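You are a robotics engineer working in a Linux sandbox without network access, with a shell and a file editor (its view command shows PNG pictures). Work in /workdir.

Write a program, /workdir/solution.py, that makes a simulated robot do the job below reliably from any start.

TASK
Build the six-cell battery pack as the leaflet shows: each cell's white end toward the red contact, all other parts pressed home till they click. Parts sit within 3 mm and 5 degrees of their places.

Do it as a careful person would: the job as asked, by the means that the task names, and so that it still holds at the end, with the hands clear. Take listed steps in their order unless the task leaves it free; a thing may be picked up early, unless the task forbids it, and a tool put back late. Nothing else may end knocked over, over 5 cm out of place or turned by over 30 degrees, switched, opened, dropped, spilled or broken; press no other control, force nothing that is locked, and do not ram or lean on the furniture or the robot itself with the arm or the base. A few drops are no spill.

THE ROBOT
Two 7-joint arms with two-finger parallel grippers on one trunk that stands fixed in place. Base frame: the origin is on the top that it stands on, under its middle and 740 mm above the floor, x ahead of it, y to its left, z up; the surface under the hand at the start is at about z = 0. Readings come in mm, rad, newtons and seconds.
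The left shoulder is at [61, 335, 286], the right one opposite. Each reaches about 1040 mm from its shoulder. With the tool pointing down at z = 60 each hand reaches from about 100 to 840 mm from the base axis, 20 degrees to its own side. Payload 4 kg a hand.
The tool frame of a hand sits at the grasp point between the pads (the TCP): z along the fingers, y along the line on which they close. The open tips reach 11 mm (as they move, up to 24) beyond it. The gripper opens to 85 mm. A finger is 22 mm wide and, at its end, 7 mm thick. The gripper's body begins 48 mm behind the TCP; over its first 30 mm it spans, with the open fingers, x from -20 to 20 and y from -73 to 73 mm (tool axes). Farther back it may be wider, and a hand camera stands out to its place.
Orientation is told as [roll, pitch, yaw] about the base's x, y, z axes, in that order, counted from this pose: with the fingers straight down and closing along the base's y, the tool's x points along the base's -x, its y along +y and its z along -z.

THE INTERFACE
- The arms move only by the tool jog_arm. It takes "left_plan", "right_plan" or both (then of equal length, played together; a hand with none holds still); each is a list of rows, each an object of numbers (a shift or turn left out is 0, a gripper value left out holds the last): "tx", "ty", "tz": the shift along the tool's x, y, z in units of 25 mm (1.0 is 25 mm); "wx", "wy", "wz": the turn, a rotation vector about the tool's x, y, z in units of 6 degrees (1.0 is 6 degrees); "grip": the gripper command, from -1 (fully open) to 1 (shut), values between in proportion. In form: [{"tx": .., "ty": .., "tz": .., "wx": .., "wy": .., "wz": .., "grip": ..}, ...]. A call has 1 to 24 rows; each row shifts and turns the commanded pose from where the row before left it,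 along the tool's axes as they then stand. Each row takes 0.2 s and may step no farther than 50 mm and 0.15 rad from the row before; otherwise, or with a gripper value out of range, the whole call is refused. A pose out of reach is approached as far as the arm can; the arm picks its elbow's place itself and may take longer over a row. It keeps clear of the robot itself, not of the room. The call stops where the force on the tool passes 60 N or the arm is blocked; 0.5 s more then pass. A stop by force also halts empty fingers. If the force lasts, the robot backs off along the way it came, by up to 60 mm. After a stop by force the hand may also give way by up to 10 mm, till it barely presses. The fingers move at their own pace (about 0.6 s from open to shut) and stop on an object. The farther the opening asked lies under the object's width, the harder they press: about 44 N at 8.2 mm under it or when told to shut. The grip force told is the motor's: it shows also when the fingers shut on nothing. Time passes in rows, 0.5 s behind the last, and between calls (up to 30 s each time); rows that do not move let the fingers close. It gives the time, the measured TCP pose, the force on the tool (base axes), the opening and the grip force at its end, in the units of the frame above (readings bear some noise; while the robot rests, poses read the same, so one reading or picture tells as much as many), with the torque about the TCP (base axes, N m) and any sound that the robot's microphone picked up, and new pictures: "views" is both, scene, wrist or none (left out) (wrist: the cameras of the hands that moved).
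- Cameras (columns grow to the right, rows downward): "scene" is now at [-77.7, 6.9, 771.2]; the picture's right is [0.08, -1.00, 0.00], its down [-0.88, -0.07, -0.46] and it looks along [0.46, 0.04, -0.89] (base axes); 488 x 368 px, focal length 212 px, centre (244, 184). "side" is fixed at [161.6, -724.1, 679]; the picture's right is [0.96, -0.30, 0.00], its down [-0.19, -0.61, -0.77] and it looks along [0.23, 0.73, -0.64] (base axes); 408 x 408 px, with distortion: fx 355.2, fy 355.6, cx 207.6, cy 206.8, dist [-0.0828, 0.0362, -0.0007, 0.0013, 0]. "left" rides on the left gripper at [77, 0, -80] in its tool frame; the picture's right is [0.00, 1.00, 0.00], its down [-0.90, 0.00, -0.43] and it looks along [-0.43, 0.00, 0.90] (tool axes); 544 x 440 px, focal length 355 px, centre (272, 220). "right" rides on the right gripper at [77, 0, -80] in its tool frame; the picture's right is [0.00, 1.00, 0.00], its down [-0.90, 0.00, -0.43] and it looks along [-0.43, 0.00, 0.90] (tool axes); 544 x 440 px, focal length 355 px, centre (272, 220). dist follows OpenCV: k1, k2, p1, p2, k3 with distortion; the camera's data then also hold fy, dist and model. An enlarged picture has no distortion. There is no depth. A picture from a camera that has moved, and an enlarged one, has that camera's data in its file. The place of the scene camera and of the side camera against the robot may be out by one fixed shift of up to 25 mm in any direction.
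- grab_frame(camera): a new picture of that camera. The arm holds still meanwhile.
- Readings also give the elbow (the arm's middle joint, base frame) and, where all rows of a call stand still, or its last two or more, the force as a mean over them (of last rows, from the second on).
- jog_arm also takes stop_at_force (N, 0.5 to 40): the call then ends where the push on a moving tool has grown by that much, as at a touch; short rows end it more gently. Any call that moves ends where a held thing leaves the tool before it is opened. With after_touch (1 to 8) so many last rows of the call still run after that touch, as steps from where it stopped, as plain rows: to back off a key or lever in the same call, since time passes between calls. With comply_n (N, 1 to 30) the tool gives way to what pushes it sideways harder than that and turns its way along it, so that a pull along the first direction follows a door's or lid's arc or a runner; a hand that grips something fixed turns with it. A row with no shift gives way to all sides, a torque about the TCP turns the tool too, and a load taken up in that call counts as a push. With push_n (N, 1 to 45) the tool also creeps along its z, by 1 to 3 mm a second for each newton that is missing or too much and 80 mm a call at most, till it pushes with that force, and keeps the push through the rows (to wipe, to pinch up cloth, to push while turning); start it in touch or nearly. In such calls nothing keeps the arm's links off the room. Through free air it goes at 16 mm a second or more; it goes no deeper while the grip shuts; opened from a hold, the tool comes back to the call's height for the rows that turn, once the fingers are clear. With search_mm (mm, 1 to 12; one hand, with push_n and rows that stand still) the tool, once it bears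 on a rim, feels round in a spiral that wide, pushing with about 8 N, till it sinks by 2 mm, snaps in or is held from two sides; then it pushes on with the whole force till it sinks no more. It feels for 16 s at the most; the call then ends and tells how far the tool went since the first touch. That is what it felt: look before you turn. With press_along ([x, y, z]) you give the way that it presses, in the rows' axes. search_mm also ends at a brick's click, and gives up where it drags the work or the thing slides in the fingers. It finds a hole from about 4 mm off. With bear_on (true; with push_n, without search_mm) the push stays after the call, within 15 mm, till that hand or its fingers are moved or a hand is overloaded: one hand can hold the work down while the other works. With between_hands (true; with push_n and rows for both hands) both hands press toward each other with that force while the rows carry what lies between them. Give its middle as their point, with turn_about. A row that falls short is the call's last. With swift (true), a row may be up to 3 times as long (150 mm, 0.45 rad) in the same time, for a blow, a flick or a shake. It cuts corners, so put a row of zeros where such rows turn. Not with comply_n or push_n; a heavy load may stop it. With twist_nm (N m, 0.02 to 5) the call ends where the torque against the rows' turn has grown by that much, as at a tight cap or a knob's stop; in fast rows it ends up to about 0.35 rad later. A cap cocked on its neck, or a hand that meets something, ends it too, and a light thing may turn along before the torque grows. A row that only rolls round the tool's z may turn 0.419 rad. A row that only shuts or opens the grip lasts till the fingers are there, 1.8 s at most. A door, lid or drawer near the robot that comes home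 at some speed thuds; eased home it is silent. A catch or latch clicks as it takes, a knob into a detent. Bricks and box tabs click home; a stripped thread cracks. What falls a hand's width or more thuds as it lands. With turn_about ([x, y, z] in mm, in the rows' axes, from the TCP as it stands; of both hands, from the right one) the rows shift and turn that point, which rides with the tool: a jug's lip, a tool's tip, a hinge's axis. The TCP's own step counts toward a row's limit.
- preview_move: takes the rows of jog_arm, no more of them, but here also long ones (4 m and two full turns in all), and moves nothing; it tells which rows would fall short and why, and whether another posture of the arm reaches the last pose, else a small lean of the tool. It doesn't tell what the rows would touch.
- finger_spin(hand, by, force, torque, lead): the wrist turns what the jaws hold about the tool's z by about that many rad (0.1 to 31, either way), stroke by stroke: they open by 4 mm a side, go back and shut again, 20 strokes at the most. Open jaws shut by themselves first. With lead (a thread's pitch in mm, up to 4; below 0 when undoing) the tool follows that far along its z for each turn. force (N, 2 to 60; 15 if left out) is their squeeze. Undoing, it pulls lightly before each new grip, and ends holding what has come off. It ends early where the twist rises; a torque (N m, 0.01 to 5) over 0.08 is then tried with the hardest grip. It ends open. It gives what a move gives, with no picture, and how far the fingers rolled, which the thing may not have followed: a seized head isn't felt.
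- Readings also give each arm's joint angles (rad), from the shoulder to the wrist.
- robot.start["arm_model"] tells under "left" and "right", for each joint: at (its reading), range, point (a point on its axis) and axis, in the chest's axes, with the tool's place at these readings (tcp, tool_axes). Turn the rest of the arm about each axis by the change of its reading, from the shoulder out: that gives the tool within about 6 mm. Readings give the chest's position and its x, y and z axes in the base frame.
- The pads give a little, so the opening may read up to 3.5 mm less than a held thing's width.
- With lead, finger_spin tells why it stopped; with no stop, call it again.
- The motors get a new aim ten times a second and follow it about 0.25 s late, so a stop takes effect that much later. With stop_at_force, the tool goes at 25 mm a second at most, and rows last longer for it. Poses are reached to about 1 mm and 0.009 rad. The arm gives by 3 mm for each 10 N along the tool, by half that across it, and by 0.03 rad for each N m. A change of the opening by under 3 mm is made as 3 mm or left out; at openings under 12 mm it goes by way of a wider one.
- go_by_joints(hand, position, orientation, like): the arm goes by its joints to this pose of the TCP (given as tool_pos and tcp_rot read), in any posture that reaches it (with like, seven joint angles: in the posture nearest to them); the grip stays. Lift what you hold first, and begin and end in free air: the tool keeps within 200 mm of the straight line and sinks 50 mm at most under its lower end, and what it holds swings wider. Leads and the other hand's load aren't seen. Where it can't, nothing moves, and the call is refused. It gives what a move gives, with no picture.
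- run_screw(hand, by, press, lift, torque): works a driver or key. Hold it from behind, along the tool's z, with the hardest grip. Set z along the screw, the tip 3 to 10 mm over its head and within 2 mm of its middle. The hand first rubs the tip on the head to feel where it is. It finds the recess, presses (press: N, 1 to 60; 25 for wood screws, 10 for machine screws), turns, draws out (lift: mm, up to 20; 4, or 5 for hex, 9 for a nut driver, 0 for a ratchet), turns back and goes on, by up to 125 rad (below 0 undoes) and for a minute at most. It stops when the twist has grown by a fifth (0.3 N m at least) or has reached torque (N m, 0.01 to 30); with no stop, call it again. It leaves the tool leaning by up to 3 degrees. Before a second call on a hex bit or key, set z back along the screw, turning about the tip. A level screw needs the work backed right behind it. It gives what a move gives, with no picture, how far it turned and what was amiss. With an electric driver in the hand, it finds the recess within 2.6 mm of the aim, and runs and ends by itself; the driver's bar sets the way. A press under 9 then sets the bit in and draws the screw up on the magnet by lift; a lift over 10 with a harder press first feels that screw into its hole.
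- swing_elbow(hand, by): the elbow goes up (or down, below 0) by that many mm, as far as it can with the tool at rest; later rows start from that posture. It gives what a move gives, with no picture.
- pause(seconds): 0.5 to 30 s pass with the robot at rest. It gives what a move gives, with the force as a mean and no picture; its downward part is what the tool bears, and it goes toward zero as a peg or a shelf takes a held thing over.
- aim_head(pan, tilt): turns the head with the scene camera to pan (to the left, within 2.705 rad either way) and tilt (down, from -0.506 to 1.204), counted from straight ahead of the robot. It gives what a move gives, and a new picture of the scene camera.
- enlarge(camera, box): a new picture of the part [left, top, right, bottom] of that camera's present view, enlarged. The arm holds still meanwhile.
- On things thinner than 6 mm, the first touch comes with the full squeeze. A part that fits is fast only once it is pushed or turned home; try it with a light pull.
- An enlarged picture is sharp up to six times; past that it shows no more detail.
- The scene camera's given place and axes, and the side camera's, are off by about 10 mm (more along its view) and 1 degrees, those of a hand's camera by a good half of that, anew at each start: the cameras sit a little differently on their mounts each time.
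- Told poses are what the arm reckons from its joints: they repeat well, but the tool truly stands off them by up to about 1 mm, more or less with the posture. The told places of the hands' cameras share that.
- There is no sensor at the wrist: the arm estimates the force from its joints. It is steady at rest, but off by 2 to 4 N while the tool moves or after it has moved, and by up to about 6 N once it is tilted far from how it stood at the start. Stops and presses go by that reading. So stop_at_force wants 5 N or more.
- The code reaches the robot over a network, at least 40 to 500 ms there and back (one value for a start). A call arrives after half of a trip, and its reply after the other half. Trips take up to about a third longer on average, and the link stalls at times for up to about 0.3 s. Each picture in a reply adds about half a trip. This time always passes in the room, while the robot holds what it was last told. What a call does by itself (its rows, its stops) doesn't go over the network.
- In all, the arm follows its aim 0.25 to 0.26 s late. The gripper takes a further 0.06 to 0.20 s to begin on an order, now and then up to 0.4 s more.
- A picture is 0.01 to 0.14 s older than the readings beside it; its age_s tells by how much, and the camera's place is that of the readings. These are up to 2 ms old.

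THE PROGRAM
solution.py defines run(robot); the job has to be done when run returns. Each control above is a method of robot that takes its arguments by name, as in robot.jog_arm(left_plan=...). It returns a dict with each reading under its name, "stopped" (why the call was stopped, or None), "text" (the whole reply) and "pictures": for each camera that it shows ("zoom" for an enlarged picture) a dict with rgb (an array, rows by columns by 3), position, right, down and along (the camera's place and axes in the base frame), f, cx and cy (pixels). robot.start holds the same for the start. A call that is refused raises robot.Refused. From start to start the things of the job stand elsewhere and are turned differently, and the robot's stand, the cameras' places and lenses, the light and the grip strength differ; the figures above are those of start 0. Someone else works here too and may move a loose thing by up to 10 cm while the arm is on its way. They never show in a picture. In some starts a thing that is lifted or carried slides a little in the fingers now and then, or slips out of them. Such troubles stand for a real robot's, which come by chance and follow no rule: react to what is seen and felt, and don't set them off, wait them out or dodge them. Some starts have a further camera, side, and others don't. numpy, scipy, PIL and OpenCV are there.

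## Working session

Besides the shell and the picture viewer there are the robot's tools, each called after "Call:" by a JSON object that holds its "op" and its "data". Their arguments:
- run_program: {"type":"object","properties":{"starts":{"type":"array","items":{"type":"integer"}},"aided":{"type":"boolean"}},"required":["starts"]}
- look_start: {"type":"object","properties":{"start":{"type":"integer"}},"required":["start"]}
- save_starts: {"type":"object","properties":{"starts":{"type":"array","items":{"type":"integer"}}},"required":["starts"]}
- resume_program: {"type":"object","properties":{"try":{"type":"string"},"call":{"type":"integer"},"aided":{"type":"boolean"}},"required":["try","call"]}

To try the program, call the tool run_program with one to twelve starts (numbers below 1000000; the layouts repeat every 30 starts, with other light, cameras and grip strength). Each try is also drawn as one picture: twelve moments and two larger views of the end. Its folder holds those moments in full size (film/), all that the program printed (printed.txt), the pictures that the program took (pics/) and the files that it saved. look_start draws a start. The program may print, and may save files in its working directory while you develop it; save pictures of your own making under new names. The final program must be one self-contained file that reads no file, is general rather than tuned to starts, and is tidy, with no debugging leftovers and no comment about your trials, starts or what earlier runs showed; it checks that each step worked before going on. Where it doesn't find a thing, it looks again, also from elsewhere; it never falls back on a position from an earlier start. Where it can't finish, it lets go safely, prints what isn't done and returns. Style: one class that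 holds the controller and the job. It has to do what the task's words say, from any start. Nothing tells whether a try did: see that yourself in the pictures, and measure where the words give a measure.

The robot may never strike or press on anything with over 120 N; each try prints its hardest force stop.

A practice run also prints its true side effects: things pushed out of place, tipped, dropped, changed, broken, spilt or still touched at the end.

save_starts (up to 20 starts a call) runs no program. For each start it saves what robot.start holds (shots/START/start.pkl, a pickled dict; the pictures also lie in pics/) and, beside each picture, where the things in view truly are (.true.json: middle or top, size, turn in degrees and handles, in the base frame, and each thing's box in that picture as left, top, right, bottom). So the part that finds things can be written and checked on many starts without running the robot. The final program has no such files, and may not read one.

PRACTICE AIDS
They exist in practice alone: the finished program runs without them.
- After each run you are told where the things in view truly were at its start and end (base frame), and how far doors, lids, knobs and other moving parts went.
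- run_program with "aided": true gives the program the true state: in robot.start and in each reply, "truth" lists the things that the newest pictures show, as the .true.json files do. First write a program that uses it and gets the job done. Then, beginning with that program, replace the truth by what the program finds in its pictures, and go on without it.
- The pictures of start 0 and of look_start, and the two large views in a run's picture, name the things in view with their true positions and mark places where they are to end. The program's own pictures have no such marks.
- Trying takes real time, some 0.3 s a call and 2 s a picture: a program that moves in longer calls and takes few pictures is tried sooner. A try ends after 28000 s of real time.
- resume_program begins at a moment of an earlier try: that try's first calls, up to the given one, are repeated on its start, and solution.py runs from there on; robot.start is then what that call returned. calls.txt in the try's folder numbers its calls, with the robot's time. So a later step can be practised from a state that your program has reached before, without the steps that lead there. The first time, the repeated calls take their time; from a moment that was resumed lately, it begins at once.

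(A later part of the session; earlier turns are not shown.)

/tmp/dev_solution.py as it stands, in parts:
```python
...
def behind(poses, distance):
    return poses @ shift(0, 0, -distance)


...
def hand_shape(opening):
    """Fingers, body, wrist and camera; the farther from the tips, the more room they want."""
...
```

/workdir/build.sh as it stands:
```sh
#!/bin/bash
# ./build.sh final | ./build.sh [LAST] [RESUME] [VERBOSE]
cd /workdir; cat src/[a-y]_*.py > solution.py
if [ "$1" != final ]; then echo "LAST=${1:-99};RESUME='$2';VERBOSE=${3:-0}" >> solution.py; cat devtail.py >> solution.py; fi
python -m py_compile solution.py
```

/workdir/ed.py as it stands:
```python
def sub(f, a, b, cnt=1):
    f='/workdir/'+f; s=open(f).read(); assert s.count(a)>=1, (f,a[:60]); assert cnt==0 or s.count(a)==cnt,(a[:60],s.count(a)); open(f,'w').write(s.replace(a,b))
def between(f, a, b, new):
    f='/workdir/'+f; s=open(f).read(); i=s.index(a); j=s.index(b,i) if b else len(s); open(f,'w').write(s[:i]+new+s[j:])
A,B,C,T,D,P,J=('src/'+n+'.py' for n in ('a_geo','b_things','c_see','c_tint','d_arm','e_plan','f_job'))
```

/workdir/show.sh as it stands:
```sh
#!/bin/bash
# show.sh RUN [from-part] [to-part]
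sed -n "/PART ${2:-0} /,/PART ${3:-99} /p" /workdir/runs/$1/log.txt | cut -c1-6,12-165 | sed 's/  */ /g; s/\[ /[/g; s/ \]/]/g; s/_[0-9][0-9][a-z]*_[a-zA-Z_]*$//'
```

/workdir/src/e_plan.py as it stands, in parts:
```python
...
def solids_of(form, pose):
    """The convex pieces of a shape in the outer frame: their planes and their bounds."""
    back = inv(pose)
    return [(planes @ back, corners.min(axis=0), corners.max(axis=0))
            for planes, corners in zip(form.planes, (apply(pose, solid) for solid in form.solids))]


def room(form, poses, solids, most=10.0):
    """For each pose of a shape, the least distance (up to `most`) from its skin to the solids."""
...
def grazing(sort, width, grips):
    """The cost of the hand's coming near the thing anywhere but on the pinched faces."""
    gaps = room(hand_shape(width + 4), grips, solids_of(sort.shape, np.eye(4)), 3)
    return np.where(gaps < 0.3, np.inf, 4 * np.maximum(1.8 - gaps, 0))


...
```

View /workdir/v/a.png

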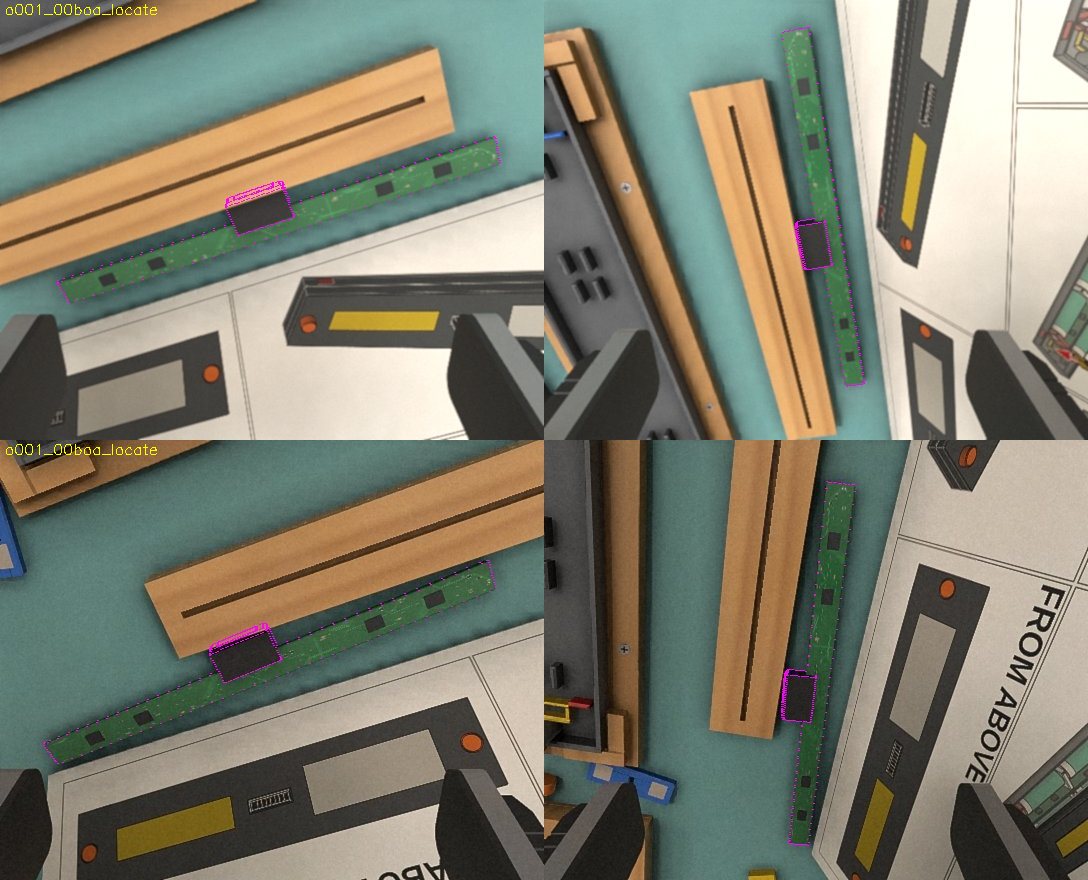

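```bash
cd /workdir && sed -n 135,195p src/b_things.py; grep -n "def skin_of" -B2 -A28 src/*.py | head -60; grep -n "skin" src/a_geo.py
```

```text
    """The leaflet's steps in order: a kind of part, and the equally good poses it may have in the tray."""
    def step(sort, place, turns=(0, 180)):
        return sort, np.array([shift(place) @ spin(Z, angle) for angle in turns])
    return [step(RED_BRIDGE, (108, 0, 22.5)), step(BLUE_BRIDGE, (-108, 0, 22.5)),
            *[step(WHITE_BRIDGE, (x, 0, 22.5)) for x in (36, -36)],
            *[step(CELL, (x, y, 22.1), [0]) for y in (17.4, -17.4) for x in (72, 0, -72)],
            step(BOARD, (0, 0, 18), (90, 270)),
            step(SWITCH, (-119.5, 0, 22.5)), step(FUSE, (119.5, 0, 22.5)),
            step(LID, (0, 0, 22), [0]),
            *[step(PIN, (x, 0, 35), range(0, 360, 30)) for x in (131, -131)]]


# --------------------------------------------------------------------------
# The hand, in its tool frame
# --------------------------------------------------------------------------

def tip_reach(opening):
    """How far the finger tips stand beyond the TCP: they ride on 57.5 mm links."""
    return np.sqrt(57.5 ** 2 - (opening / 2 - 5.7) ** 2) - 33.0


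@functools.lru_cache(None)
def pads_shape(opening):
    tip = tip_reach(opening)
    outline = [(side * (6 + 5 * np.cos(a)), tip - 5 + 5 * np.sin(a))
               for side in (1, -1) for a in np.linspace(0, np.pi / 2, 7)] + [(11, tip - 37.5), (-11, tip - 37.5)]
    layers = [np.array([(x, opening / 2 + y, z) for x, z in outline for y in ys]) for ys in ((-0.3, 1.15), (1.16, 6.1))]
    return shape(1.0, {GREY: mirrored(layers[:1], Y)}, {GREY: mirrored(layers[1:], Y)})


def finger_pieces(opening):
    """Pad, the link behind it and the linkage above, for both fingers."""
    half, tip = opening / 2, tip_reach(opening)

    def piece(width, outline):
        return np.array([(x, y, z) for x in pm(width) for y, z in outline], float)
    wide = max(64, half + 31)
    return mirrored([
        block(pm(11), (half, half + 7), (tip - 37.5, tip)),
        piece(7.5, [(half + 7, tip - 5), (half + 13.5, tip - 6), (half + 31, tip - 48), (half + 7, tip - 48)]),
        piece(20, [(half + 1, tip - 39), (half + 14, tip - 39), (half + 31, tip - 47), (wide, -62), (wide, -100),
                   (0, -100), (0, -66)])], Y)


@functools.lru_cache(None)
def hand_shape(opening):
    """Fingers, body, wrist and camera; the farther from the tips, the more room they want."""
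    camera = np.array([(x, y, z) for x, z in ((89, -74), (65, -85), (100, -98), (76, -109)) for y in pm(46)], float)
    bracket = np.array([(x, y, z) for x, z in ((95, -98), (70, -95), (30, -140), (45, -165)) for y in pm(18)], float)
    form = bulk(finger_pieces(opening) + [lathe([(39, -155), (39, -92), (24, -66)], 8),
                                          lathe([(49, -355), (49, -155)], 8), camera, bracket])
    steps = (4, 4, 8, 8, 18, 18, 30, 35, 18, 35)
    points = np.vstack([np.vstack([piece, hull_edges(piece, ConvexHull(piece), step)[:, 0]])
                        for piece, step in zip(form.solids, steps)])
    form.skin = skin_of(points, np.interp(points[:, 2], (-250, -70, -10), (15, 4, 0)))
    return form


@functools.lru_cache(None)
def fingers_shape(opening):
    return bulk(finger_pieces(opening))
src/a_geo.py-180-
src/a_geo.py-181-
src/a_geo.py:182:def skin_of(points, give):
src/a_geo.py-183-    """Points on a surface and the extra room wanted at each, in small patches of equal count."""
src/a_geo.py-184-    patches = [np.arange(len(points))]
src/a_geo.py-185-    while len(patches[0]) > 16:
src/a_geo.py-186-        patches = [half for patch in patches for half in np.array_split(
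src/a_geo.py-187-            patch[np.argsort(points[patch, np.ptp(points[patch], axis=0).argmax()])], 2)]
src/a_geo.py-188-    index = np.array([np.resize(patch, len(patches[0])) for patch in patches])
src/a_geo.py-189-    middles = points[index].mean(axis=1)
src/a_geo.py-190-    return Record(points=points[index], give=give[index], middles=middles,
src/a_geo.py-191-                  radii=(np.linalg.norm(points[index] - middles[:, None], axis=2) + give[index]).max(axis=1))
src/a_geo.py-192-
src/a_geo.py-193-
src/a_geo.py-194-def shape(step, solids, marks=None, most=200):
src/a_geo.py-195-    """`solids` and `marks` map paints to convex pieces; marks are thin prints that hide nothing."""
src/a_geo.py-196-    painted = [(paint, piece) for group in (solids, marks or {}) for paint in group for piece in group[paint]]
src/a_geo.py-197-    paints, pieces = zip(*painted)
src/a_geo.py-198-    solids = pieces[:sum(map(len, solids.values()))]
src/a_geo.py-199-    hulls = [ConvexHull(piece) for piece in pieces]
src/a_geo.py-200-    planes = list(map(planes_of, hulls))
src/a_geo.py-201-    edges = [hull_edges(piece, hull, step, most) for piece, hull in zip(pieces, hulls)]
src/a_geo.py-202-    owner = np.repeat(np.arange(len(edges)), list(map(len, edges)))
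src/a_geo.py-203-    at, along, first, second = np.vstack(edges).transpose(1, 0, 2)
src/a_geo.py-204-    keep = np.ones(len(at), bool)
src/a_geo.py-205-    for k, solid in enumerate(planes[:len(solids)]):
src/a_geo.py-206-        def depth(a, b, solid=solid):
src/a_geo.py-207-            return depth_in(solid, at + 0.15 * (a * first + b * second))
src/a_geo.py-208-        seam = ((depth(1, -1) > 0) | (depth(-1, 1) > 0)) & (depth(1, 1) <= 0)
src/a_geo.py-209-        flush = (depth(1, 0) > -0.01) | (depth(0, 1) > -0.01)
src/a_geo.py-210-        keep &= (owner == k) | ~((seam & flush) | (depth(0, 0) > 0.03))
161:def hull_skin(pieces, hulls, count):
182:def skin_of(points, give):
211:    spots, normals, owners, patch = hull_skin(pieces, hulls, 4000)
218:                  skin=skin_of(sparse, np.zeros(len(sparse))),
```

```bash
cd /workdir && python - <<'EOF'
from ed import *
sub(P, '''    gaps = room(hand_shape(width + 4), grips, solids_of(sort.shape, np.eye(4)), 3)
''', '''    solids = solids_of(sort.shape, np.eye(4))
    gaps = np.minimum(*(room(hand_shape(width + 4), behind(grips, back), solids, 3) for back in (0, 2)))
''')
EOF
./build.sh final && time python fake.py 0 16 2>&1 | tail -12 | cut -c1-200; ./build.sh
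```

```text
0 |br r19/2 l52/45 |br r19/3 l52/44 |br l52/5 r5/44 |br l52/0 r5/44 |ce l18/15 |ce r18/0 |ce r18/0 |ce l18/0 |ce l18/14 |ce l18/15 |bo r28/17 l8/37 |sw r19/11 l19/37 |fu r19/3 l19/37 |li r60/0 |pi r5/
16 |br l52/6 r5/37 |br l52/11 r5/45 |br r52/8 l5/45 |br l52/6 r5/44 |ce r18/15 |ce r18/0 |ce l18/15 |ce r18/0 |ce r18/0 |ce r18/0 |bo l28/0 |sw r19/12 l19/37 |fu r19/34 l19/29 |li l60/0 |pi l5/6 r13/4
real	0m49.979s
user	0m47.844s
sys	0m2.120s
```

Call:
{"op": "run_program", "data": {"starts": [53,54,55,56,57,58,59,60]}}

```text
start 53: the program ran to its end; ended at 1852 s after 1018 calls; force stops 0; side effects: none; picture: runs/032_start53/film.png
truly, at the start (base frame, mm): lithium cell middle [208.0, 369.0, 17.0], turned -84.0 degrees; lithium cell middle [255.0, 374.0, 17.0], turned 96.0 degrees; lithium cell middle [303.0, 379.0, 17.0], turned -84.0 degrees; lithium cell middle [218.0, 277.0, 17.0], turned 96.0 degrees; lithium cell middle [265.0, 282.0, 17.0], turned 96.0 degrees; lithium cell middle [313.0, 288.0, 17.0], turned -84.0 degrees; blue contact bridge middle [291.0, -132.0, 3.0], turned -109.0 degrees; red contact bridge middle [491.0, -248.0, 3.0], turned 142.0 degrees; white contact bridge middle [159.0, -144.0, 3.0], turned 108.0 degrees; white contact bridge middle [206.0, -210.0, 3.0], turned 77.0 degrees; protection board middle [443.0, 29.0, 4.0], turned -90.0 degrees; yellow fuse middle [500.0, -314.0, 3.0], turned 116.0 degrees; white thermal switch middle [457.0, -304.0, 3.0], turned 41.0 degrees; battery lid middle [231.0, 55.0, 7.0], turned -104.0 degrees; locking pin middle [502.0, -195.0, 7.0], turned -169.0 degrees; locking pin middle [131.0, -289.0, 7.0], turned -180.0 degrees
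truly, at the end (base frame, mm): lithium cell middle [353.0, 87.0, 22.0], turned -90.0 degrees; lithium cell middle [352.0, -57.0, 22.0], turned -90.0 degrees; lithium cell middle [352.0, 15.0, 22.0], turned -90.0 degrees; lithium cell middle [387.0, 88.0, 22.0], turned -90.0 degrees; lithium cell middle [387.0, 16.0, 22.0], turned -90.0 degrees; lithium cell middle [387.0, -57.0, 22.0], turned -91.0 degrees; blue contact bridge middle [369.0, 123.0, 23.0], turned -90.0 degrees; red contact bridge middle [369.0, -93.0, 23.0], turned -90.0 degrees; white contact bridge middle [369.0, 51.0, 23.0], turned 91.0 degrees; white contact bridge middle [369.0, -21.0, 23.0], turned 91.0 degrees; protection board middle [369.0, 15.0, 31.0], turned 90.0 degrees; yellow fuse middle [369.0, -104.0, 23.0], turned 90.0 degrees; white thermal switch middle [369.0, 135.0, 23.0], turned 90.0 degrees; battery lid middle [369.0, 15.0, 29.0], turned -90.0 degrees; locking pin middle [369.0, -116.0, 34.0], turned 73.0 degrees; locking pin middle [369.0, 146.0, 34.0], turned -61.0 degrees
16 placed; cell: it slipped out of the fingers; pin: it slipped out of the fingers; pin: it is not where it was; pin: it is not where it was; pin: it is not where it was; pin: it is not where it was; pin: it is not where it was; pin: it found no way there; nothing moved; The pack is built. real 1368

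start 54: the program ran to its end; ended at 1649 s after 869 calls; force stops 0; side effects: none; picture: runs/032_start54/film.png
truly, at the start (base frame, mm): lithium cell middle [322.0, 410.0, 17.0], turned -77.0 degrees; lithium cell middle [369.0, 421.0, 17.0], turned 103.0 degrees; lithium cell middle [415.0, 432.0, 17.0], turned -77.0 degrees; lithium cell middle [343.0, 320.0, 17.0], turned 103.0 degrees; lithium cell middle [390.0, 331.0, 17.0], turned 103.0 degrees; lithium cell middle [437.0, 343.0, 17.0], turned -77.0 degrees; blue contact bridge middle [142.0, -288.0, 3.0], turned -168.0 degrees; red contact bridge middle [539.0, -186.0, 3.0], turned -132.0 degrees; white contact bridge middle [242.0, -89.0, 3.0], turned -62.0 degrees; white contact bridge middle [486.0, -50.0, 8.0], turned -7.0 degrees; protection board middle [471.0, 33.0, 21.0], turned -98.0 degrees; yellow fuse middle [303.0, -103.0, 3.0], turned -84.0 degrees; white thermal switch middle [226.0, -204.0, 3.0], turned -174.0 degrees; battery lid middle [207.0, 116.0, 7.0], turned -98.0 degrees; locking pin middle [461.0, -245.0, 7.0], turned -21.0 degrees; locking pin middle [201.0, -134.0, 7.0], turned 9.0 degrees
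truly, at the end (base frame, mm): lithium cell middle [353.0, 64.0, 22.0], turned -90.0 degrees; lithium cell middle [353.0, 136.0, 22.0], turned -90.0 degrees; lithium cell middle [354.0, -7.0, 22.0], turned -90.0 degrees; lithium cell middle [388.0, -7.0, 22.0], turned -90.0 degrees; lithium cell middle [388.0, 65.0, 22.0], turned -90.0 degrees; lithium cell middle [387.0, 137.0, 22.0], turned -90.0 degrees; blue contact bridge middle [370.0, 173.0, 23.0], turned 90.0 degrees; red contact bridge middle [371.0, -43.0, 23.0], turned 90.0 degrees; white contact bridge middle [371.0, 29.0, 23.0], turned -90.0 degrees; white contact bridge middle [371.0, 101.0, 23.0], turned 90.0 degrees; protection board middle [371.0, 65.0, 31.0], turned -90.0 degrees; yellow fuse middle [371.0, -54.0, 23.0], turned 90.0 degrees; white thermal switch middle [370.0, 185.0, 23.0], turned -90.0 degrees; battery lid middle [371.0, 65.0, 29.0], turned -90.0 degrees; locking pin middle [371.0, -66.0, 34.0], turned -23.0 degrees; locking pin middle [370.0, 196.0, 34.0], turned -148.0 degrees
16 placed; lid: it slipped out of the fingers; The pack is built. real 1205

start 55: the program ran to its end; ended at 1501 s after 855 calls; force stops 0; side effects: none; picture: runs/032_start55/film.png
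truly, at the start (base frame, mm): lithium cell middle [216.0, 345.0, 17.0], turned -73.0 degrees; lithium cell middle [262.0, 359.0, 17.0], turned 107.0 degrees; lithium cell middle [308.0, 373.0, 17.0], turned -73.0 degrees; lithium cell middle [243.0, 257.0, 17.0], turned 107.0 degrees; lithium cell middle [289.0, 271.0, 17.0], turned 107.0 degrees; lithium cell middle [335.0, 285.0, 17.0], turned -73.0 degrees; blue contact bridge middle [329.0, -62.0, 3.0], turned -40.0 degrees; red contact bridge middle [545.0, -176.0, 3.0], turned -84.0 degrees; white contact bridge middle [639.0, -188.0, 3.0], turned -121.0 degrees; white contact bridge middle [565.0, -265.0, 3.0], turned 1.0 degrees; protection board middle [522.0, 160.0, 21.0], turned -85.0 degrees; yellow fuse middle [303.0, -279.0, 3.0], turned 12.0 degrees; white thermal switch middle [496.0, -96.0, 3.0], turned 64.0 degrees; battery lid middle [210.0, -39.0, 7.0], turned -72.0 degrees; locking pin middle [540.0, -57.0, 7.0], turned 133.0 degrees; locking pin middle [298.0, -211.0, 7.0], turned 172.0 degrees
truly, at the end (base frame, mm): lithium cell middle [403.0, 136.0, 22.0], turned -90.0 degrees; lithium cell middle [403.0, 64.0, 22.0], turned -90.0 degrees; lithium cell middle [403.0, -8.0, 22.0], turned -90.0 degrees; lithium cell middle [438.0, 137.0, 22.0], turned -89.0 degrees; lithium cell middle [438.0, 64.0, 22.0], turned -90.0 degrees; lithium cell middle [438.0, -8.0, 22.0], turned -90.0 degrees; blue contact bridge middle [421.0, 173.0, 23.0], turned -90.0 degrees; red contact bridge middle [421.0, -43.0, 23.0], turned 90.0 degrees; white contact bridge middle [421.0, 101.0, 23.0], turned 90.0 degrees; white contact bridge middle [421.0, 29.0, 23.0], turned 90.0 degrees; protection board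 middle [421.0, 65.0, 31.0], turned -90.0 degrees; yellow fuse middle [421.0, -55.0, 23.0], turned 90.0 degrees; white thermal switch middle [421.0, 184.0, 23.0], turned -90.0 degrees; battery lid middle [421.0, 65.0, 29.0], turned -90.0 degrees; locking pin middle [421.0, 196.0, 34.0], turned 98.0 degrees; locking pin middle [421.0, -66.0, 34.0], turned 93.0 degrees
16 placed; red bridge: it is not where it was; The pack is built. real 1121

start 56: the program ran to its end; ended at 1580 s after 869 calls; force stops 0; side effects: none; picture: runs/032_start56/film.png
truly, at the start (base frame, mm): lithium cell middle [221.0, 366.0, 17.0], turned -106.0 degrees; lithium cell middle [267.0, 353.0, 17.0], turned 74.0 degrees; lithium cell middle [313.0, 340.0, 17.0], turned -106.0 degrees; lithium cell middle [196.0, 277.0, 17.0], turned 74.0 degrees; lithium cell middle [242.0, 265.0, 17.0], turned 74.0 degrees; lithium cell middle [289.0, 252.0, 17.0], turned -106.0 degrees; blue contact bridge middle [173.0, -154.0, 3.0], turned 66.0 degrees; red contact bridge middle [214.0, -217.0, 3.0], turned -35.0 degrees; white contact bridge middle [147.0, -14.0, 3.0], turned 10.0 degrees; white contact bridge middle [513.0, -320.0, 3.0], turned 134.0 degrees; protection board middle [450.0, 296.0, 4.0], turned 75.0 degrees; yellow fuse middle [219.0, -337.0, 3.0], turned 121.0 degrees; white thermal switch middle [460.0, -221.0, 3.0], turned -108.0 degrees; battery lid middle [259.0, -5.0, 7.0], turned -87.0 degrees; locking pin middle [487.0, -139.0, 7.0], turned -20.0 degrees; locking pin middle [289.0, -395.0, 7.0], turned -112.0 degrees
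truly, at the end (base frame, mm): lithium cell middle [352.0, 86.0, 22.0], turned -90.0 degrees; lithium cell middle [353.0, 15.0, 22.0], turned -90.0 degrees; lithium cell middle [388.0, 87.0, 22.0], turned -90.0 degrees; lithium cell middle [387.0, 15.0, 22.0], turned -90.0 degrees; lithium cell middle [353.0, -57.0, 22.0], turned -90.0 degrees; lithium cell middle [388.0, -58.0, 22.0], turned -90.0 degrees; blue contact bridge middle [370.0, 122.0, 23.0], turned -90.0 degrees; red contact bridge middle [370.0, -94.0, 23.0], turned 90.0 degrees; white contact bridge middle [370.0, 50.0, 23.0], turned -90.0 degrees; white contact bridge middle [370.0, -22.0, 23.0], turned 91.0 degrees; protection board middle [370.0, 14.0, 31.0], turned -90.0 degrees; yellow fuse middle [370.0, -105.0, 23.0], turned 90.0 degrees; white thermal switch middle [370.0, 134.0, 23.0], turned -90.0 degrees; battery lid middle [370.0, 14.0, 29.0], turned -90.0 degrees; locking pin middle [371.0, -117.0, 34.0], turned -129.0 degrees; locking pin middle [370.0, 145.0, 34.0], turned 15.0 degrees
16 placed; The pack is built. real 1172

start 57: the program ran to its end; ended at 3545 s after 1571 calls; force stops 4, the hardest at 83 N; side effects: none; picture: runs/032_start57/film.png
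truly, at the start (base frame, mm): lithium cell middle [374.0, 593.0, 17.0], turned -83.0 degrees; lithium cell middle [421.0, 599.0, 17.0], turned 97.0 degrees; lithium cell middle [469.0, 605.0, 17.0], turned -83.0 degrees; lithium cell middle [385.0, 502.0, 17.0], turned 97.0 degrees; lithium cell middle [433.0, 508.0, 17.0], turned 97.0 degrees; lithium cell middle [480.0, 514.0, 17.0], turned -83.0 degrees; blue contact bridge middle [607.0, 82.0, 3.0], turned -120.0 degrees; red contact bridge middle [291.0, 42.0, 3.0], turned -154.0 degrees; white contact bridge middle [217.0, 106.0, 3.0], turned -64.0 degrees; white contact bridge middle [208.0, -80.0, 3.0], turned -131.0 degrees; protection board middle [523.0, 275.0, 21.0], turned -88.0 degrees; yellow fuse middle [259.0, 210.0, 3.0], turned -70.0 degrees; white thermal switch middle [505.0, -104.0, 3.0], turned -136.0 degrees; battery lid middle [212.0, 519.0, 7.0], turned 134.0 degrees; locking pin middle [163.0, 18.0, 7.0], turned -19.0 degrees; locking pin middle [537.0, -57.0, 7.0], turned -173.0 degrees
truly, at the end (base frame, mm): lithium cell middle [373.0, 595.0, 17.0], turned -83.0 degrees; lithium cell middle [420.0, 613.0, 17.0], turned 97.0 degrees; lithium cell middle [467.0, 625.0, 17.0], turned -84.0 degrees; lithium cell middle [385.0, 502.0, 17.0], turned 97.0 degrees; lithium cell middle [433.0, 508.0, 17.0], turned 97.0 degrees; lithium cell middle [480.0, 514.0, 17.0], turned -83.0 degrees; blue contact bridge middle [420.0, 372.0, 23.0], turned -90.0 degrees; red contact bridge middle [419.0, 156.0, 23.0], turned -90.0 degrees; white contact bridge middle [419.0, 228.0, 23.0], turned 90.0 degrees; white contact bridge middle [420.0, 300.0, 23.0], turned 90.0 degrees; protection board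 middle [538.0, 272.0, 16.0], turned -89.0 degrees; yellow fuse middle [259.0, 210.0, 3.0], turned -70.0 degrees; white thermal switch middle [505.0, -104.0, 3.0], turned -136.0 degrees; battery lid middle [212.0, 519.0, 7.0], turned 134.0 degrees; locking pin middle [163.0, 18.0, 7.0], turned -19.0 degrees; locking pin middle [537.0, -57.0, 7.0], turned -173.0 degrees
4 placed; white bridge: the arm did not get to its goal; cell: it is nowhere to be seen; cell: it is nowhere to be seen; cell: it is nowhere to be seen; cell: it is nowhere to be seen; cell: it is nowhere to be seen; cell: it is nowhere to be seen; cell: it is nowhere to be seen; cell: it is nowhere to be seen; cell: it is nowhere to be seen; cell: it is nowhere to be seen; cell: it is nowhere to be seen; cell: it is nowhere to be seen; cell: it is nowhere to be seen; cell: it is nowhere to be seen; Not done: cell, cell, cell, cell, cell, cell, board, thermal switch, yellow fuse, lid, pin, pin real 1903

start 58: the program ran to its end; ended at 1660 s after 848 calls; force stops 0; side effects: none; picture: runs/032_start58/film.png
truly, at the start (base frame, mm): lithium cell middle [372.0, 283.0, 17.0], turned -64.0 degrees; lithium cell middle [415.0, 304.0, 17.0], turned 116.0 degrees; lithium cell middle [459.0, 325.0, 17.0], turned -64.0 degrees; lithium cell middle [413.0, 200.0, 17.0], turned 116.0 degrees; lithium cell middle [456.0, 221.0, 17.0], turned 116.0 degrees; lithium cell middle [499.0, 242.0, 17.0], turned -64.0 degrees; blue contact bridge middle [183.0, -337.0, 3.0], turned 169.0 degrees; red contact bridge middle [516.0, -215.0, 3.0], turned 3.0 degrees; white contact bridge middle [279.0, -209.0, 3.0], turned -83.0 degrees; white contact bridge middle [559.0, -298.0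, 3.0], turned -23.0 degrees; protection board middle [518.0, -22.0, 21.0], turned -87.0 degrees; yellow fuse middle [382.0, -427.0, 3.0], turned 110.0 degrees; white thermal switch middle [501.0, -285.0, 3.0], turned -69.0 degrees; battery lid middle [235.0, -37.0, 7.0], turned 79.0 degrees; locking pin middle [624.0, -358.0, 7.0], turned 145.0 degrees; locking pin middle [256.0, -382.0, 7.0], turned 146.0 degrees
truly, at the end (base frame, mm): lithium cell middle [437.0, -107.0, 22.0], turned -90.0 degrees; lithium cell middle [437.0, -34.0, 22.0], turned -90.0 degrees; lithium cell middle [437.0, 37.0, 22.0], turned -90.0 degrees; lithium cell middle [402.0, -34.0, 22.0], turned -90.0 degrees; lithium cell middle [402.0, 38.0, 22.0], turned -90.0 degrees; lithium cell middle [402.0, -107.0, 22.0], turned -90.0 degrees; blue contact bridge middle [420.0, 73.0, 23.0], turned 89.0 degrees; red contact bridge middle [419.0, -143.0, 23.0], turned -90.0 degrees; white contact bridge middle [420.0, -71.0, 23.0], turned 90.0 degrees; white contact bridge middle [420.0, 1.0, 23.0], turned 90.0 degrees; protection board middle [420.0, -35.0, 31.0], turned 90.0 degrees; yellow fuse middle [419.0, -154.0, 23.0], turned -90.0 degrees; white thermal switch middle [420.0, 85.0, 23.0], turned -90.0 degrees; battery lid middle [420.0, -35.0, 29.0], turned -90.0 degrees; locking pin middle [419.0, -166.0, 34.0], turned -163.0 degrees; locking pin middle [420.0, 96.0, 34.0], turned -149.0 degrees
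16 placed; blue bridge: it found no way there; nothing moved; blue bridge: it found no way there; nothing moved; The pack is built. real 1238

start 59: the program ran to its end; ended at 1454 s after 855 calls; force stops 0; side effects: none; picture: runs/032_start59/film.png
truly, at the start (base frame, mm): lithium cell middle [374.0, 336.0, 17.0], turned -94.0 degrees; lithium cell middle [422.0, 333.0, 17.0], turned 86.0 degrees; lithium cell middle [470.0, 329.0, 17.0], turned -94.0 degrees; lithium cell middle [367.0, 245.0, 17.0], turned 86.0 degrees; lithium cell middle [415.0, 241.0, 17.0], turned 86.0 degrees; lithium cell middle [463.0, 237.0, 17.0], turned -94.0 degrees; blue contact bridge middle [285.0, -380.0, 3.0], turned 97.0 degrees; red contact bridge middle [291.0, -41.0, 3.0], turned 103.0 degrees; white contact bridge middle [322.0, -190.0, 3.0], turned 28.0 degrees; white contact bridge middle [514.0, -346.0, 3.0], turned -148.0 degrees; protection board middle [535.0, 19.0, 9.0], turned 87.0 degrees; yellow fuse middle [303.0, 83.0, 3.0], turned -67.0 degrees; white thermal switch middle [285.0, -296.0, 3.0], turned 53.0 degrees; battery lid middle [196.0, -176.0, 7.0], turned 83.0 degrees; locking pin middle [573.0, -302.0, 7.0], turned 141.0 degrees; locking pin middle [432.0, -423.0, 7.0], turned 92.0 degrees
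truly, at the end (base frame, mm): lithium cell middle [402.0, -107.0, 22.0], turned -90.0 degrees; lithium cell middle [403.0, -35.0, 22.0], turned -90.0 degrees; lithium cell middle [402.0, 36.0, 22.0], turned -90.0 degrees; lithium cell middle [438.0, -108.0, 22.0], turned -90.0 degrees; lithium cell middle [437.0, 37.0, 22.0], turned -90.0 degrees; lithium cell middle [437.0, -36.0, 22.0], turned -90.0 degrees; blue contact bridge middle [420.0, 73.0, 23.0], turned -90.0 degrees; red contact bridge middle [420.0, -143.0, 23.0], turned 90.0 degrees; white contact bridge middle [420.0, -71.0, 23.0], turned 89.0 degrees; white contact bridge middle [420.0, 1.0, 23.0], turned 90.0 degrees; protection board middle [420.0, -35.0, 31.0], turned 90.0 degrees; yellow fuse middle [420.0, -155.0, 23.0], turned -90.0 degrees; white thermal switch middle [420.0, 84.0, 23.0], turned -90.0 degrees; battery lid middle [420.0, -35.0, 29.0], turned -90.0 degrees; locking pin middle [420.0, -166.0, 34.0], turned 179.0 degrees; locking pin middle [419.0, 96.0, 34.0], turned 86.0 degrees
16 placed; The pack is built. real 1091

start 60: the program ran to its end; ended at 1505 s after 823 calls; force stops 0; side effects: none; picture: runs/032_start60/film.png
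truly, at the start (base frame, mm): lithium cell middle [288.0, 392.0, 17.0], turned -100.0 degrees; lithium cell middle [336.0, 383.0, 17.0], turned 80.0 degrees; lithium cell middle [383.0, 375.0, 17.0], turned -100.0 degrees; lithium cell middle [272.0, 301.0, 17.0], turned 80.0 degrees; lithium cell middle [319.0, 293.0, 17.0], turned 80.0 degrees; lithium cell middle [366.0, 284.0, 17.0], turned -100.0 degrees; blue contact bridge middle [566.0, -324.0, 3.0], turned -169.0 degrees; red contact bridge middle [582.0, -256.0, 3.0], turned 129.0 degrees; white contact bridge middle [210.0, -235.0, 3.0], turned 169.0 degrees; white contact bridge middle [286.0, -267.0, 3.0], turned 91.0 degrees; protection board middle [556.0, 43.0, 4.0], turned -90.0 degrees; yellow fuse middle [190.0, 93.0, 3.0], turned -97.0 degrees; battery lid middle [314.0, 4.0, 7.0], turned -87.0 degrees; locking pin middle [513.0, -196.0, 7.0], turned 152.0 degrees; locking pin middle [270.0, -225.0, 7.0], turned 125.0 degrees; battery shell middle [420.0, 15.0, 21.0], turned -90.0 degrees
truly, at the end (base frame, mm): lithium cell middle [403.0, 15.0, 22.0], turned -90.0 degrees; lithium cell middle [402.0, 86.0, 22.0], turned -90.0 degrees; lithium cell middle [403.0, -58.0, 22.0], turned -90.0 degrees; lithium cell middle [437.0, 86.0, 22.0], turned -89.0 degrees; lithium cell middle [438.0, -58.0, 22.0], turned -90.0 degrees; lithium cell middle [437.0, 15.0, 22.0], turned -90.0 degrees; blue contact bridge middle [420.0, 122.0, 23.0], turned -89.0 degrees; red contact bridge middle [420.0, -94.0, 23.0], turned -90.0 degrees; white contact bridge middle [420.0, 50.0, 23.0], turned 90.0 degrees; white contact bridge middle [420.0, -22.0, 23.0], turned 90.0 degrees; protection board middle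 [420.0, 14.0, 31.0], turned 90.0 degrees; yellow fuse middle [420.0, -105.0, 23.0], turned 90.0 degrees; white thermal switch middle [420.0, 134.0, 23.0], turned -90.0 degrees; battery lid middle [420.0, 14.0, 29.0], turned -90.0 degrees; locking pin middle [420.0, -117.0, 34.0], turned -93.0 degrees; locking pin middle [420.0, 145.0, 34.0], turned -102.0 degrees
16 placed; The pack is built. real 1119
```

```bash
cd /workdir; head -c 1500 runs/032_start57/log.txt | cut -c1-900; echo; ./show.sh 032_start57 2 5 | head -60
```

```text
  90.2   88 bench [('tray', [420.0, 265.0, -0.0]), ('rail', [520.0, -164.0, 0.0]), ('leaflet', [881.0, -125.0, 0.0]), ('lid', [211.0, 520.0, 0.0]), ('cell', [470.0, 607.0, 17.0]), ('cell', [384.0, 503.0, 17.0]), ('cell', [422.0, 600.0, 17.0]), ('cell', [373.0, 596.0, 17.0]), ('cell', [433.0, 509.0, 17.0]), ('cell', [481.0, 515.0, 17.0]), ('contact block', [407.0, -15.0, -0.0]), ('cell rack', [421.0, 556.0, 0.0]), ('board holder', [523.0, 275.0, 0.0]), ('board', [523.0, 275.0, 8.0]), ('red bridge', [291.0, 43.0, 2.0]), ('blue bridge', [607.0, 83.0, 3.0]), ('white bridge', [578.0, 307.0, 5.0]), ('white bridge', [575.0, 250.0, 12.0]), ('yellow fuse', [259.0, 210.0, 4.0]), ('thermal switch', [229.0, 113.0, 4.0]), ('pin', [162.0, 19.0, 6.0]), ('pin', [538.0, -57.0, 6.0])] [array([-1.1, -2.2, -4. ,  0.1, -0.2, -0.1]), array([-5.5,  1.4,  2.4,  0.4,  0.2, -0. ])]
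  90.2   88 PART 0 red bridge
 120.8  104   locate False [ 291.4   42.9    2.2  113.9   28.7 -112.4] moved [0. 0.] sup 0.00 like -0.74 o001_00bri_locate
 136.4  112   seek 1 [ 242.1   23.9    3.1  116.2   17.9 -119.2] o002_00bri_seek
 151.8  120   locate True [ 242.2   23.6    2.7  117.4   18.8 -117.4] moved [0.5 1.6] sup 0.80 like 0.75 o003_00bri_locate
 151.8  121  PICK right w 19.0 cost 0.6 tilt 0 tip [1.9 0.  0. ] appr [1. 0. 0.]
 167.9  128   refit r [-0.2  0.1 -0.1] [-0.1 -0.   0. ] (91 91 63) o004_00bri_refit
 172.3  130   shut r 18.9
 176.3  134   hold r w 19.0 slide 0.0 moved [ 0.1 -0.2  0.1] [0.5 0.3 0.1] (85 86 5

 352.6 PART 2 white bridge
 390.6 seek 1 [214.6 106.2 14. 64.5 68.8 -23.2] o015
 404.8 locate True [216.6 106.2 2.7 49.8 79.6 -49.8] moved [11.4 28.6] sup 0.88 like 0.68 o016
 404.8 PICK right w 52.4 cost 0.9 tilt 0 tip [1.9 0. 0.] appr [1. 0. 0.]
 420.8 refit r [-0.7 0.1 -0.1] [-0. -0. -0.1] (91 91 61) o017
 425.9 shut r 52.4
 429.9 hold r w 52.5 slide 0.0 moved [0.3 0.1 0.2] [-0.1 0.4 0.] (85 85 70) o018
 429.9 HANDOVER from right w 5.4 cost 0.9 tip [0. 0. 1.7] at [360. 0. 80.]
 453.4 refit l [0.3 0. 0.2] [-0.3 0. -0.2] (88 88 80) o019
 458.1 shut l 5.2
 473.3 hold l w 5.0 slide 0.0 moved [0. 0. 0.] [0. 0.6 0.2] (80 80 81) o020
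 473.3 INSERT left
 486.3 sight l [-0.3 -0.3 -0.5] [0. -0.3 0.] (92 92 92) o021
 490.6 cmd l {'push_n': 18} [419.7, 228.4, 49.1] F [0.3, -0.3, 18.2] w 5.2 heard: snap
 492.5 cmd l {'push_n': 1} [419.7, 228.4, 49.3] F [1.3, -0.2, -0.2] w 5.2
 497.4 inserted, click 1
 497.4 PART 3 white bridge
 517.1 locate False [575.4 249.6 11.6 -156.9 -16.2 68.4] moved [0. 0.] sup 0.00 like -0.73 o022
 540.8 seek 1 [769.2 161.9 25.4 -38.7 80.6 11.5] o023
 554.2 cmd l [729.1, 183.4, 189.4] F [-1.7, -1.3, 6.0] w 86.1 stops so far: 1, the hardest at 83 N stopped (left hand): the force on the tool passed its l
 555.8 cmd l [547.8, 363.2, 292.7] F [0.4, -0.2, 0.2] w 85.2 stops so far: 2, the hardest at 83 N stopped (left hand): the arm was blocked (hand on someth
 558.1 MISHAP 24 Mishap('the arm did not get to its goal') 
 558.1 cmd l [536.4, 181.5, 221.0] F [0.6, 0.2, 0.2] w 85.2 stops so far: 2, the hardest at 83 N
 561.7 cmd l [614.1, 181.7, 220.8] F [-0.1, -0.5, -0.5] w 85.2 stops so far: 2, the hardest at 83 N
 566.9 cmd l [588.9, 326.0, 221.2] F [0.6, -1.4, 0.0] w 85.2 stops so far: 2, the hardest at 83 N
 575.5 seek 0 [453.8 440. 12.5 4.1 129.1 -4.1] o025
 575.5 cmd l [519.3, 390.5, 136.7] F [5.0, -7.8, 8.1] w 85.2 stops so far: 3, the hardest at 83 N stopped (left hand): the force on the tool passed its li
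 579.5 cmd l [279.9, 499.6, 320.3] F [1.7, 0.0, 0.0] w 82.0 stops so far: 3, the hardest at 83 N
 582.0 cmd l [399.7, 259.8, 320.1] F [0.8, 1.0, 0.1] w 82.0 stops so far: 3, the hardest at 83 N
 590.9 cmd l [399.7, 259.9, 320.1] F [0.7, 1.1, 0.2] w 84.8 stops so far: 3, the hardest at 83 N
 593.4 cmd r [420.1, -379.8, 319.9] F [-0.6, -2.1, -1.2] w 58.8 stops so far: 3, the hardest at 83 N
 595.7 cmd r [420.0, -380.0, 319.9] F [-0.5, -2.0, -1.2] w 85.2 stops so far: 3, the hardest at 83 N
 598.0 cmd l [399.7, 259.9, 320.1] F [0.8, 1.1, 0.1] w 60.1 stops so far: 3, the hardest at 83 N
 599.5 cmd l [370.2, 359.4, 320.5] F [1.0, -0.6, 0.6] w 60.1 stops so far: 3, the hardest at 83 N
 604.2 cmd r [420.0, -379.9, 319.8] F [-0.5, -2.0, -1.2] w 60.5 stops so far: 3, the hardest at 83 N
 605.5 cmd r [400.0, -150.1, 319.7] F [0.5, -1.0, 0.8] w 60.5 stops so far: 3, the hardest at 83 N
 609.1 cmd l [370.2, 359.4, 320.3] F [0.9, -0.7, 0.6] w 40.0 stops so far: 3, the hardest at 83 N
 610.4 cmd l [290.0, 330.0, 320.3] F [1.8, 0.2, 0.6] w 40.0 stops so far: 3, the hardest at 83 N
 617.2 cmd r [399.8, -149.9, 319.6] F [0.7, -1.1, 0.8] w 40.4 stops so far: 3, the hardest at 83 N
 618.8 cmd r [259.8, -129.8, 319.8] F [0.1, -0.7, -0.6] w 40.4 stops so far: 3, the hardest at 83 N
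 626.0 cmd l [290.1, 330.0, 320.3] F [2.0, 0.6, 0.8] w 20.0 stops so far: 3, the hardest at 83 N
 627.5 cmd l [259.8, 89.5, 320.3] F [1.0, 0.3, 0.3] w 20.0 stops so far: 3, the hardest at 83 N
 632.6 cmd r [259.9, -129.8, 319.8] F [0.2, -0.5, -0.6] w 20.4 stops so far: 3, the hardest at 83 N
 634.1 cmd r [329.7, -380.1, 320.2] F [1.3, 0.7, 0.5] w 20.4 stops so far: 3, the hardest at 83 N
 638.9 cmd l [399.8, 210.0, 320.0] F [0.5, -1.2, 0.1] w 20.0 stops so far: 3, the hardest at 83 N
 642.5 cmd l [399.7, 209.8, 319.7] F [0.4, -1.2, 0.1] w 84.8 stops so far: 3, the hardest at 83 N
 645.1 cmd r [379.8, -300.2, 320.2] F [-1.3, -1.8, -0.4] w 20.4 stops so far: 3, the hardest at 83 N
 649.9 cmd r [379.7, -300.3, 320.1] F [-1.3, -1.7, -0.6] w 84.8 stops so far: 3, the hardest at 83 N
 652.6 seek 1 [207.6 -79.5 4.4 101.1 42.8 -95.] o026
 652.6 cmd l [279.8, 500.5, 320.0] F [0.3, -0.6, 0.1] w 84.8 stops so far: 3, the hardest at 83 N
 658.4 cmd r [214.4, -81.8, 72.9] F [1.9, -0.9, -1.5] w 84.8 stops so far: 3, the hardest at 83 N
 663.0 cmd r [219.4, -69.8, 68.8] F [0.0, -1.9, 0.3] w 84.8 stops so far: 3, the hardest at 83 N
 670.9 locate True [208.2 -80.4 2.7 98.6 44.4 -98.6] moved [2. 3.6] sup 0.80 like 0.72 o027
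 670.9 PICK right w 52.4 cost 3.7 tilt 15 tip [-1. 0. 4.8] appr [0.97 0. 0.26]
 670.9 cmd r [219.4, -69.8, 68.8] F [0.0, -2.0, 0.4] w 58.8 stops so far: 3, the hardest at 83 N
 674.0 cmd r [215.2, -71.9, 62.4] F [0.9, -1.1, 1.8] w 58.8 stops so far: 3, the hardest at 83 N
 676.3 refit r [-0.5 -0. -0.1] [0.1 -0.1 0.] (88 88 63) o028
 676.3 cmd r [207.9, -80.0, 23.6] F [1.7, -1.0, 0.4] w 58.8 stops so far: 3, the hardest at 83 N
 679.8 cmd r [208.3, -80.0, 23.5] F [1.6, -1.0, 0.4] w 52.4 stops so far: 3, the hardest at 83 N
 681.5 shut r 52.4
```

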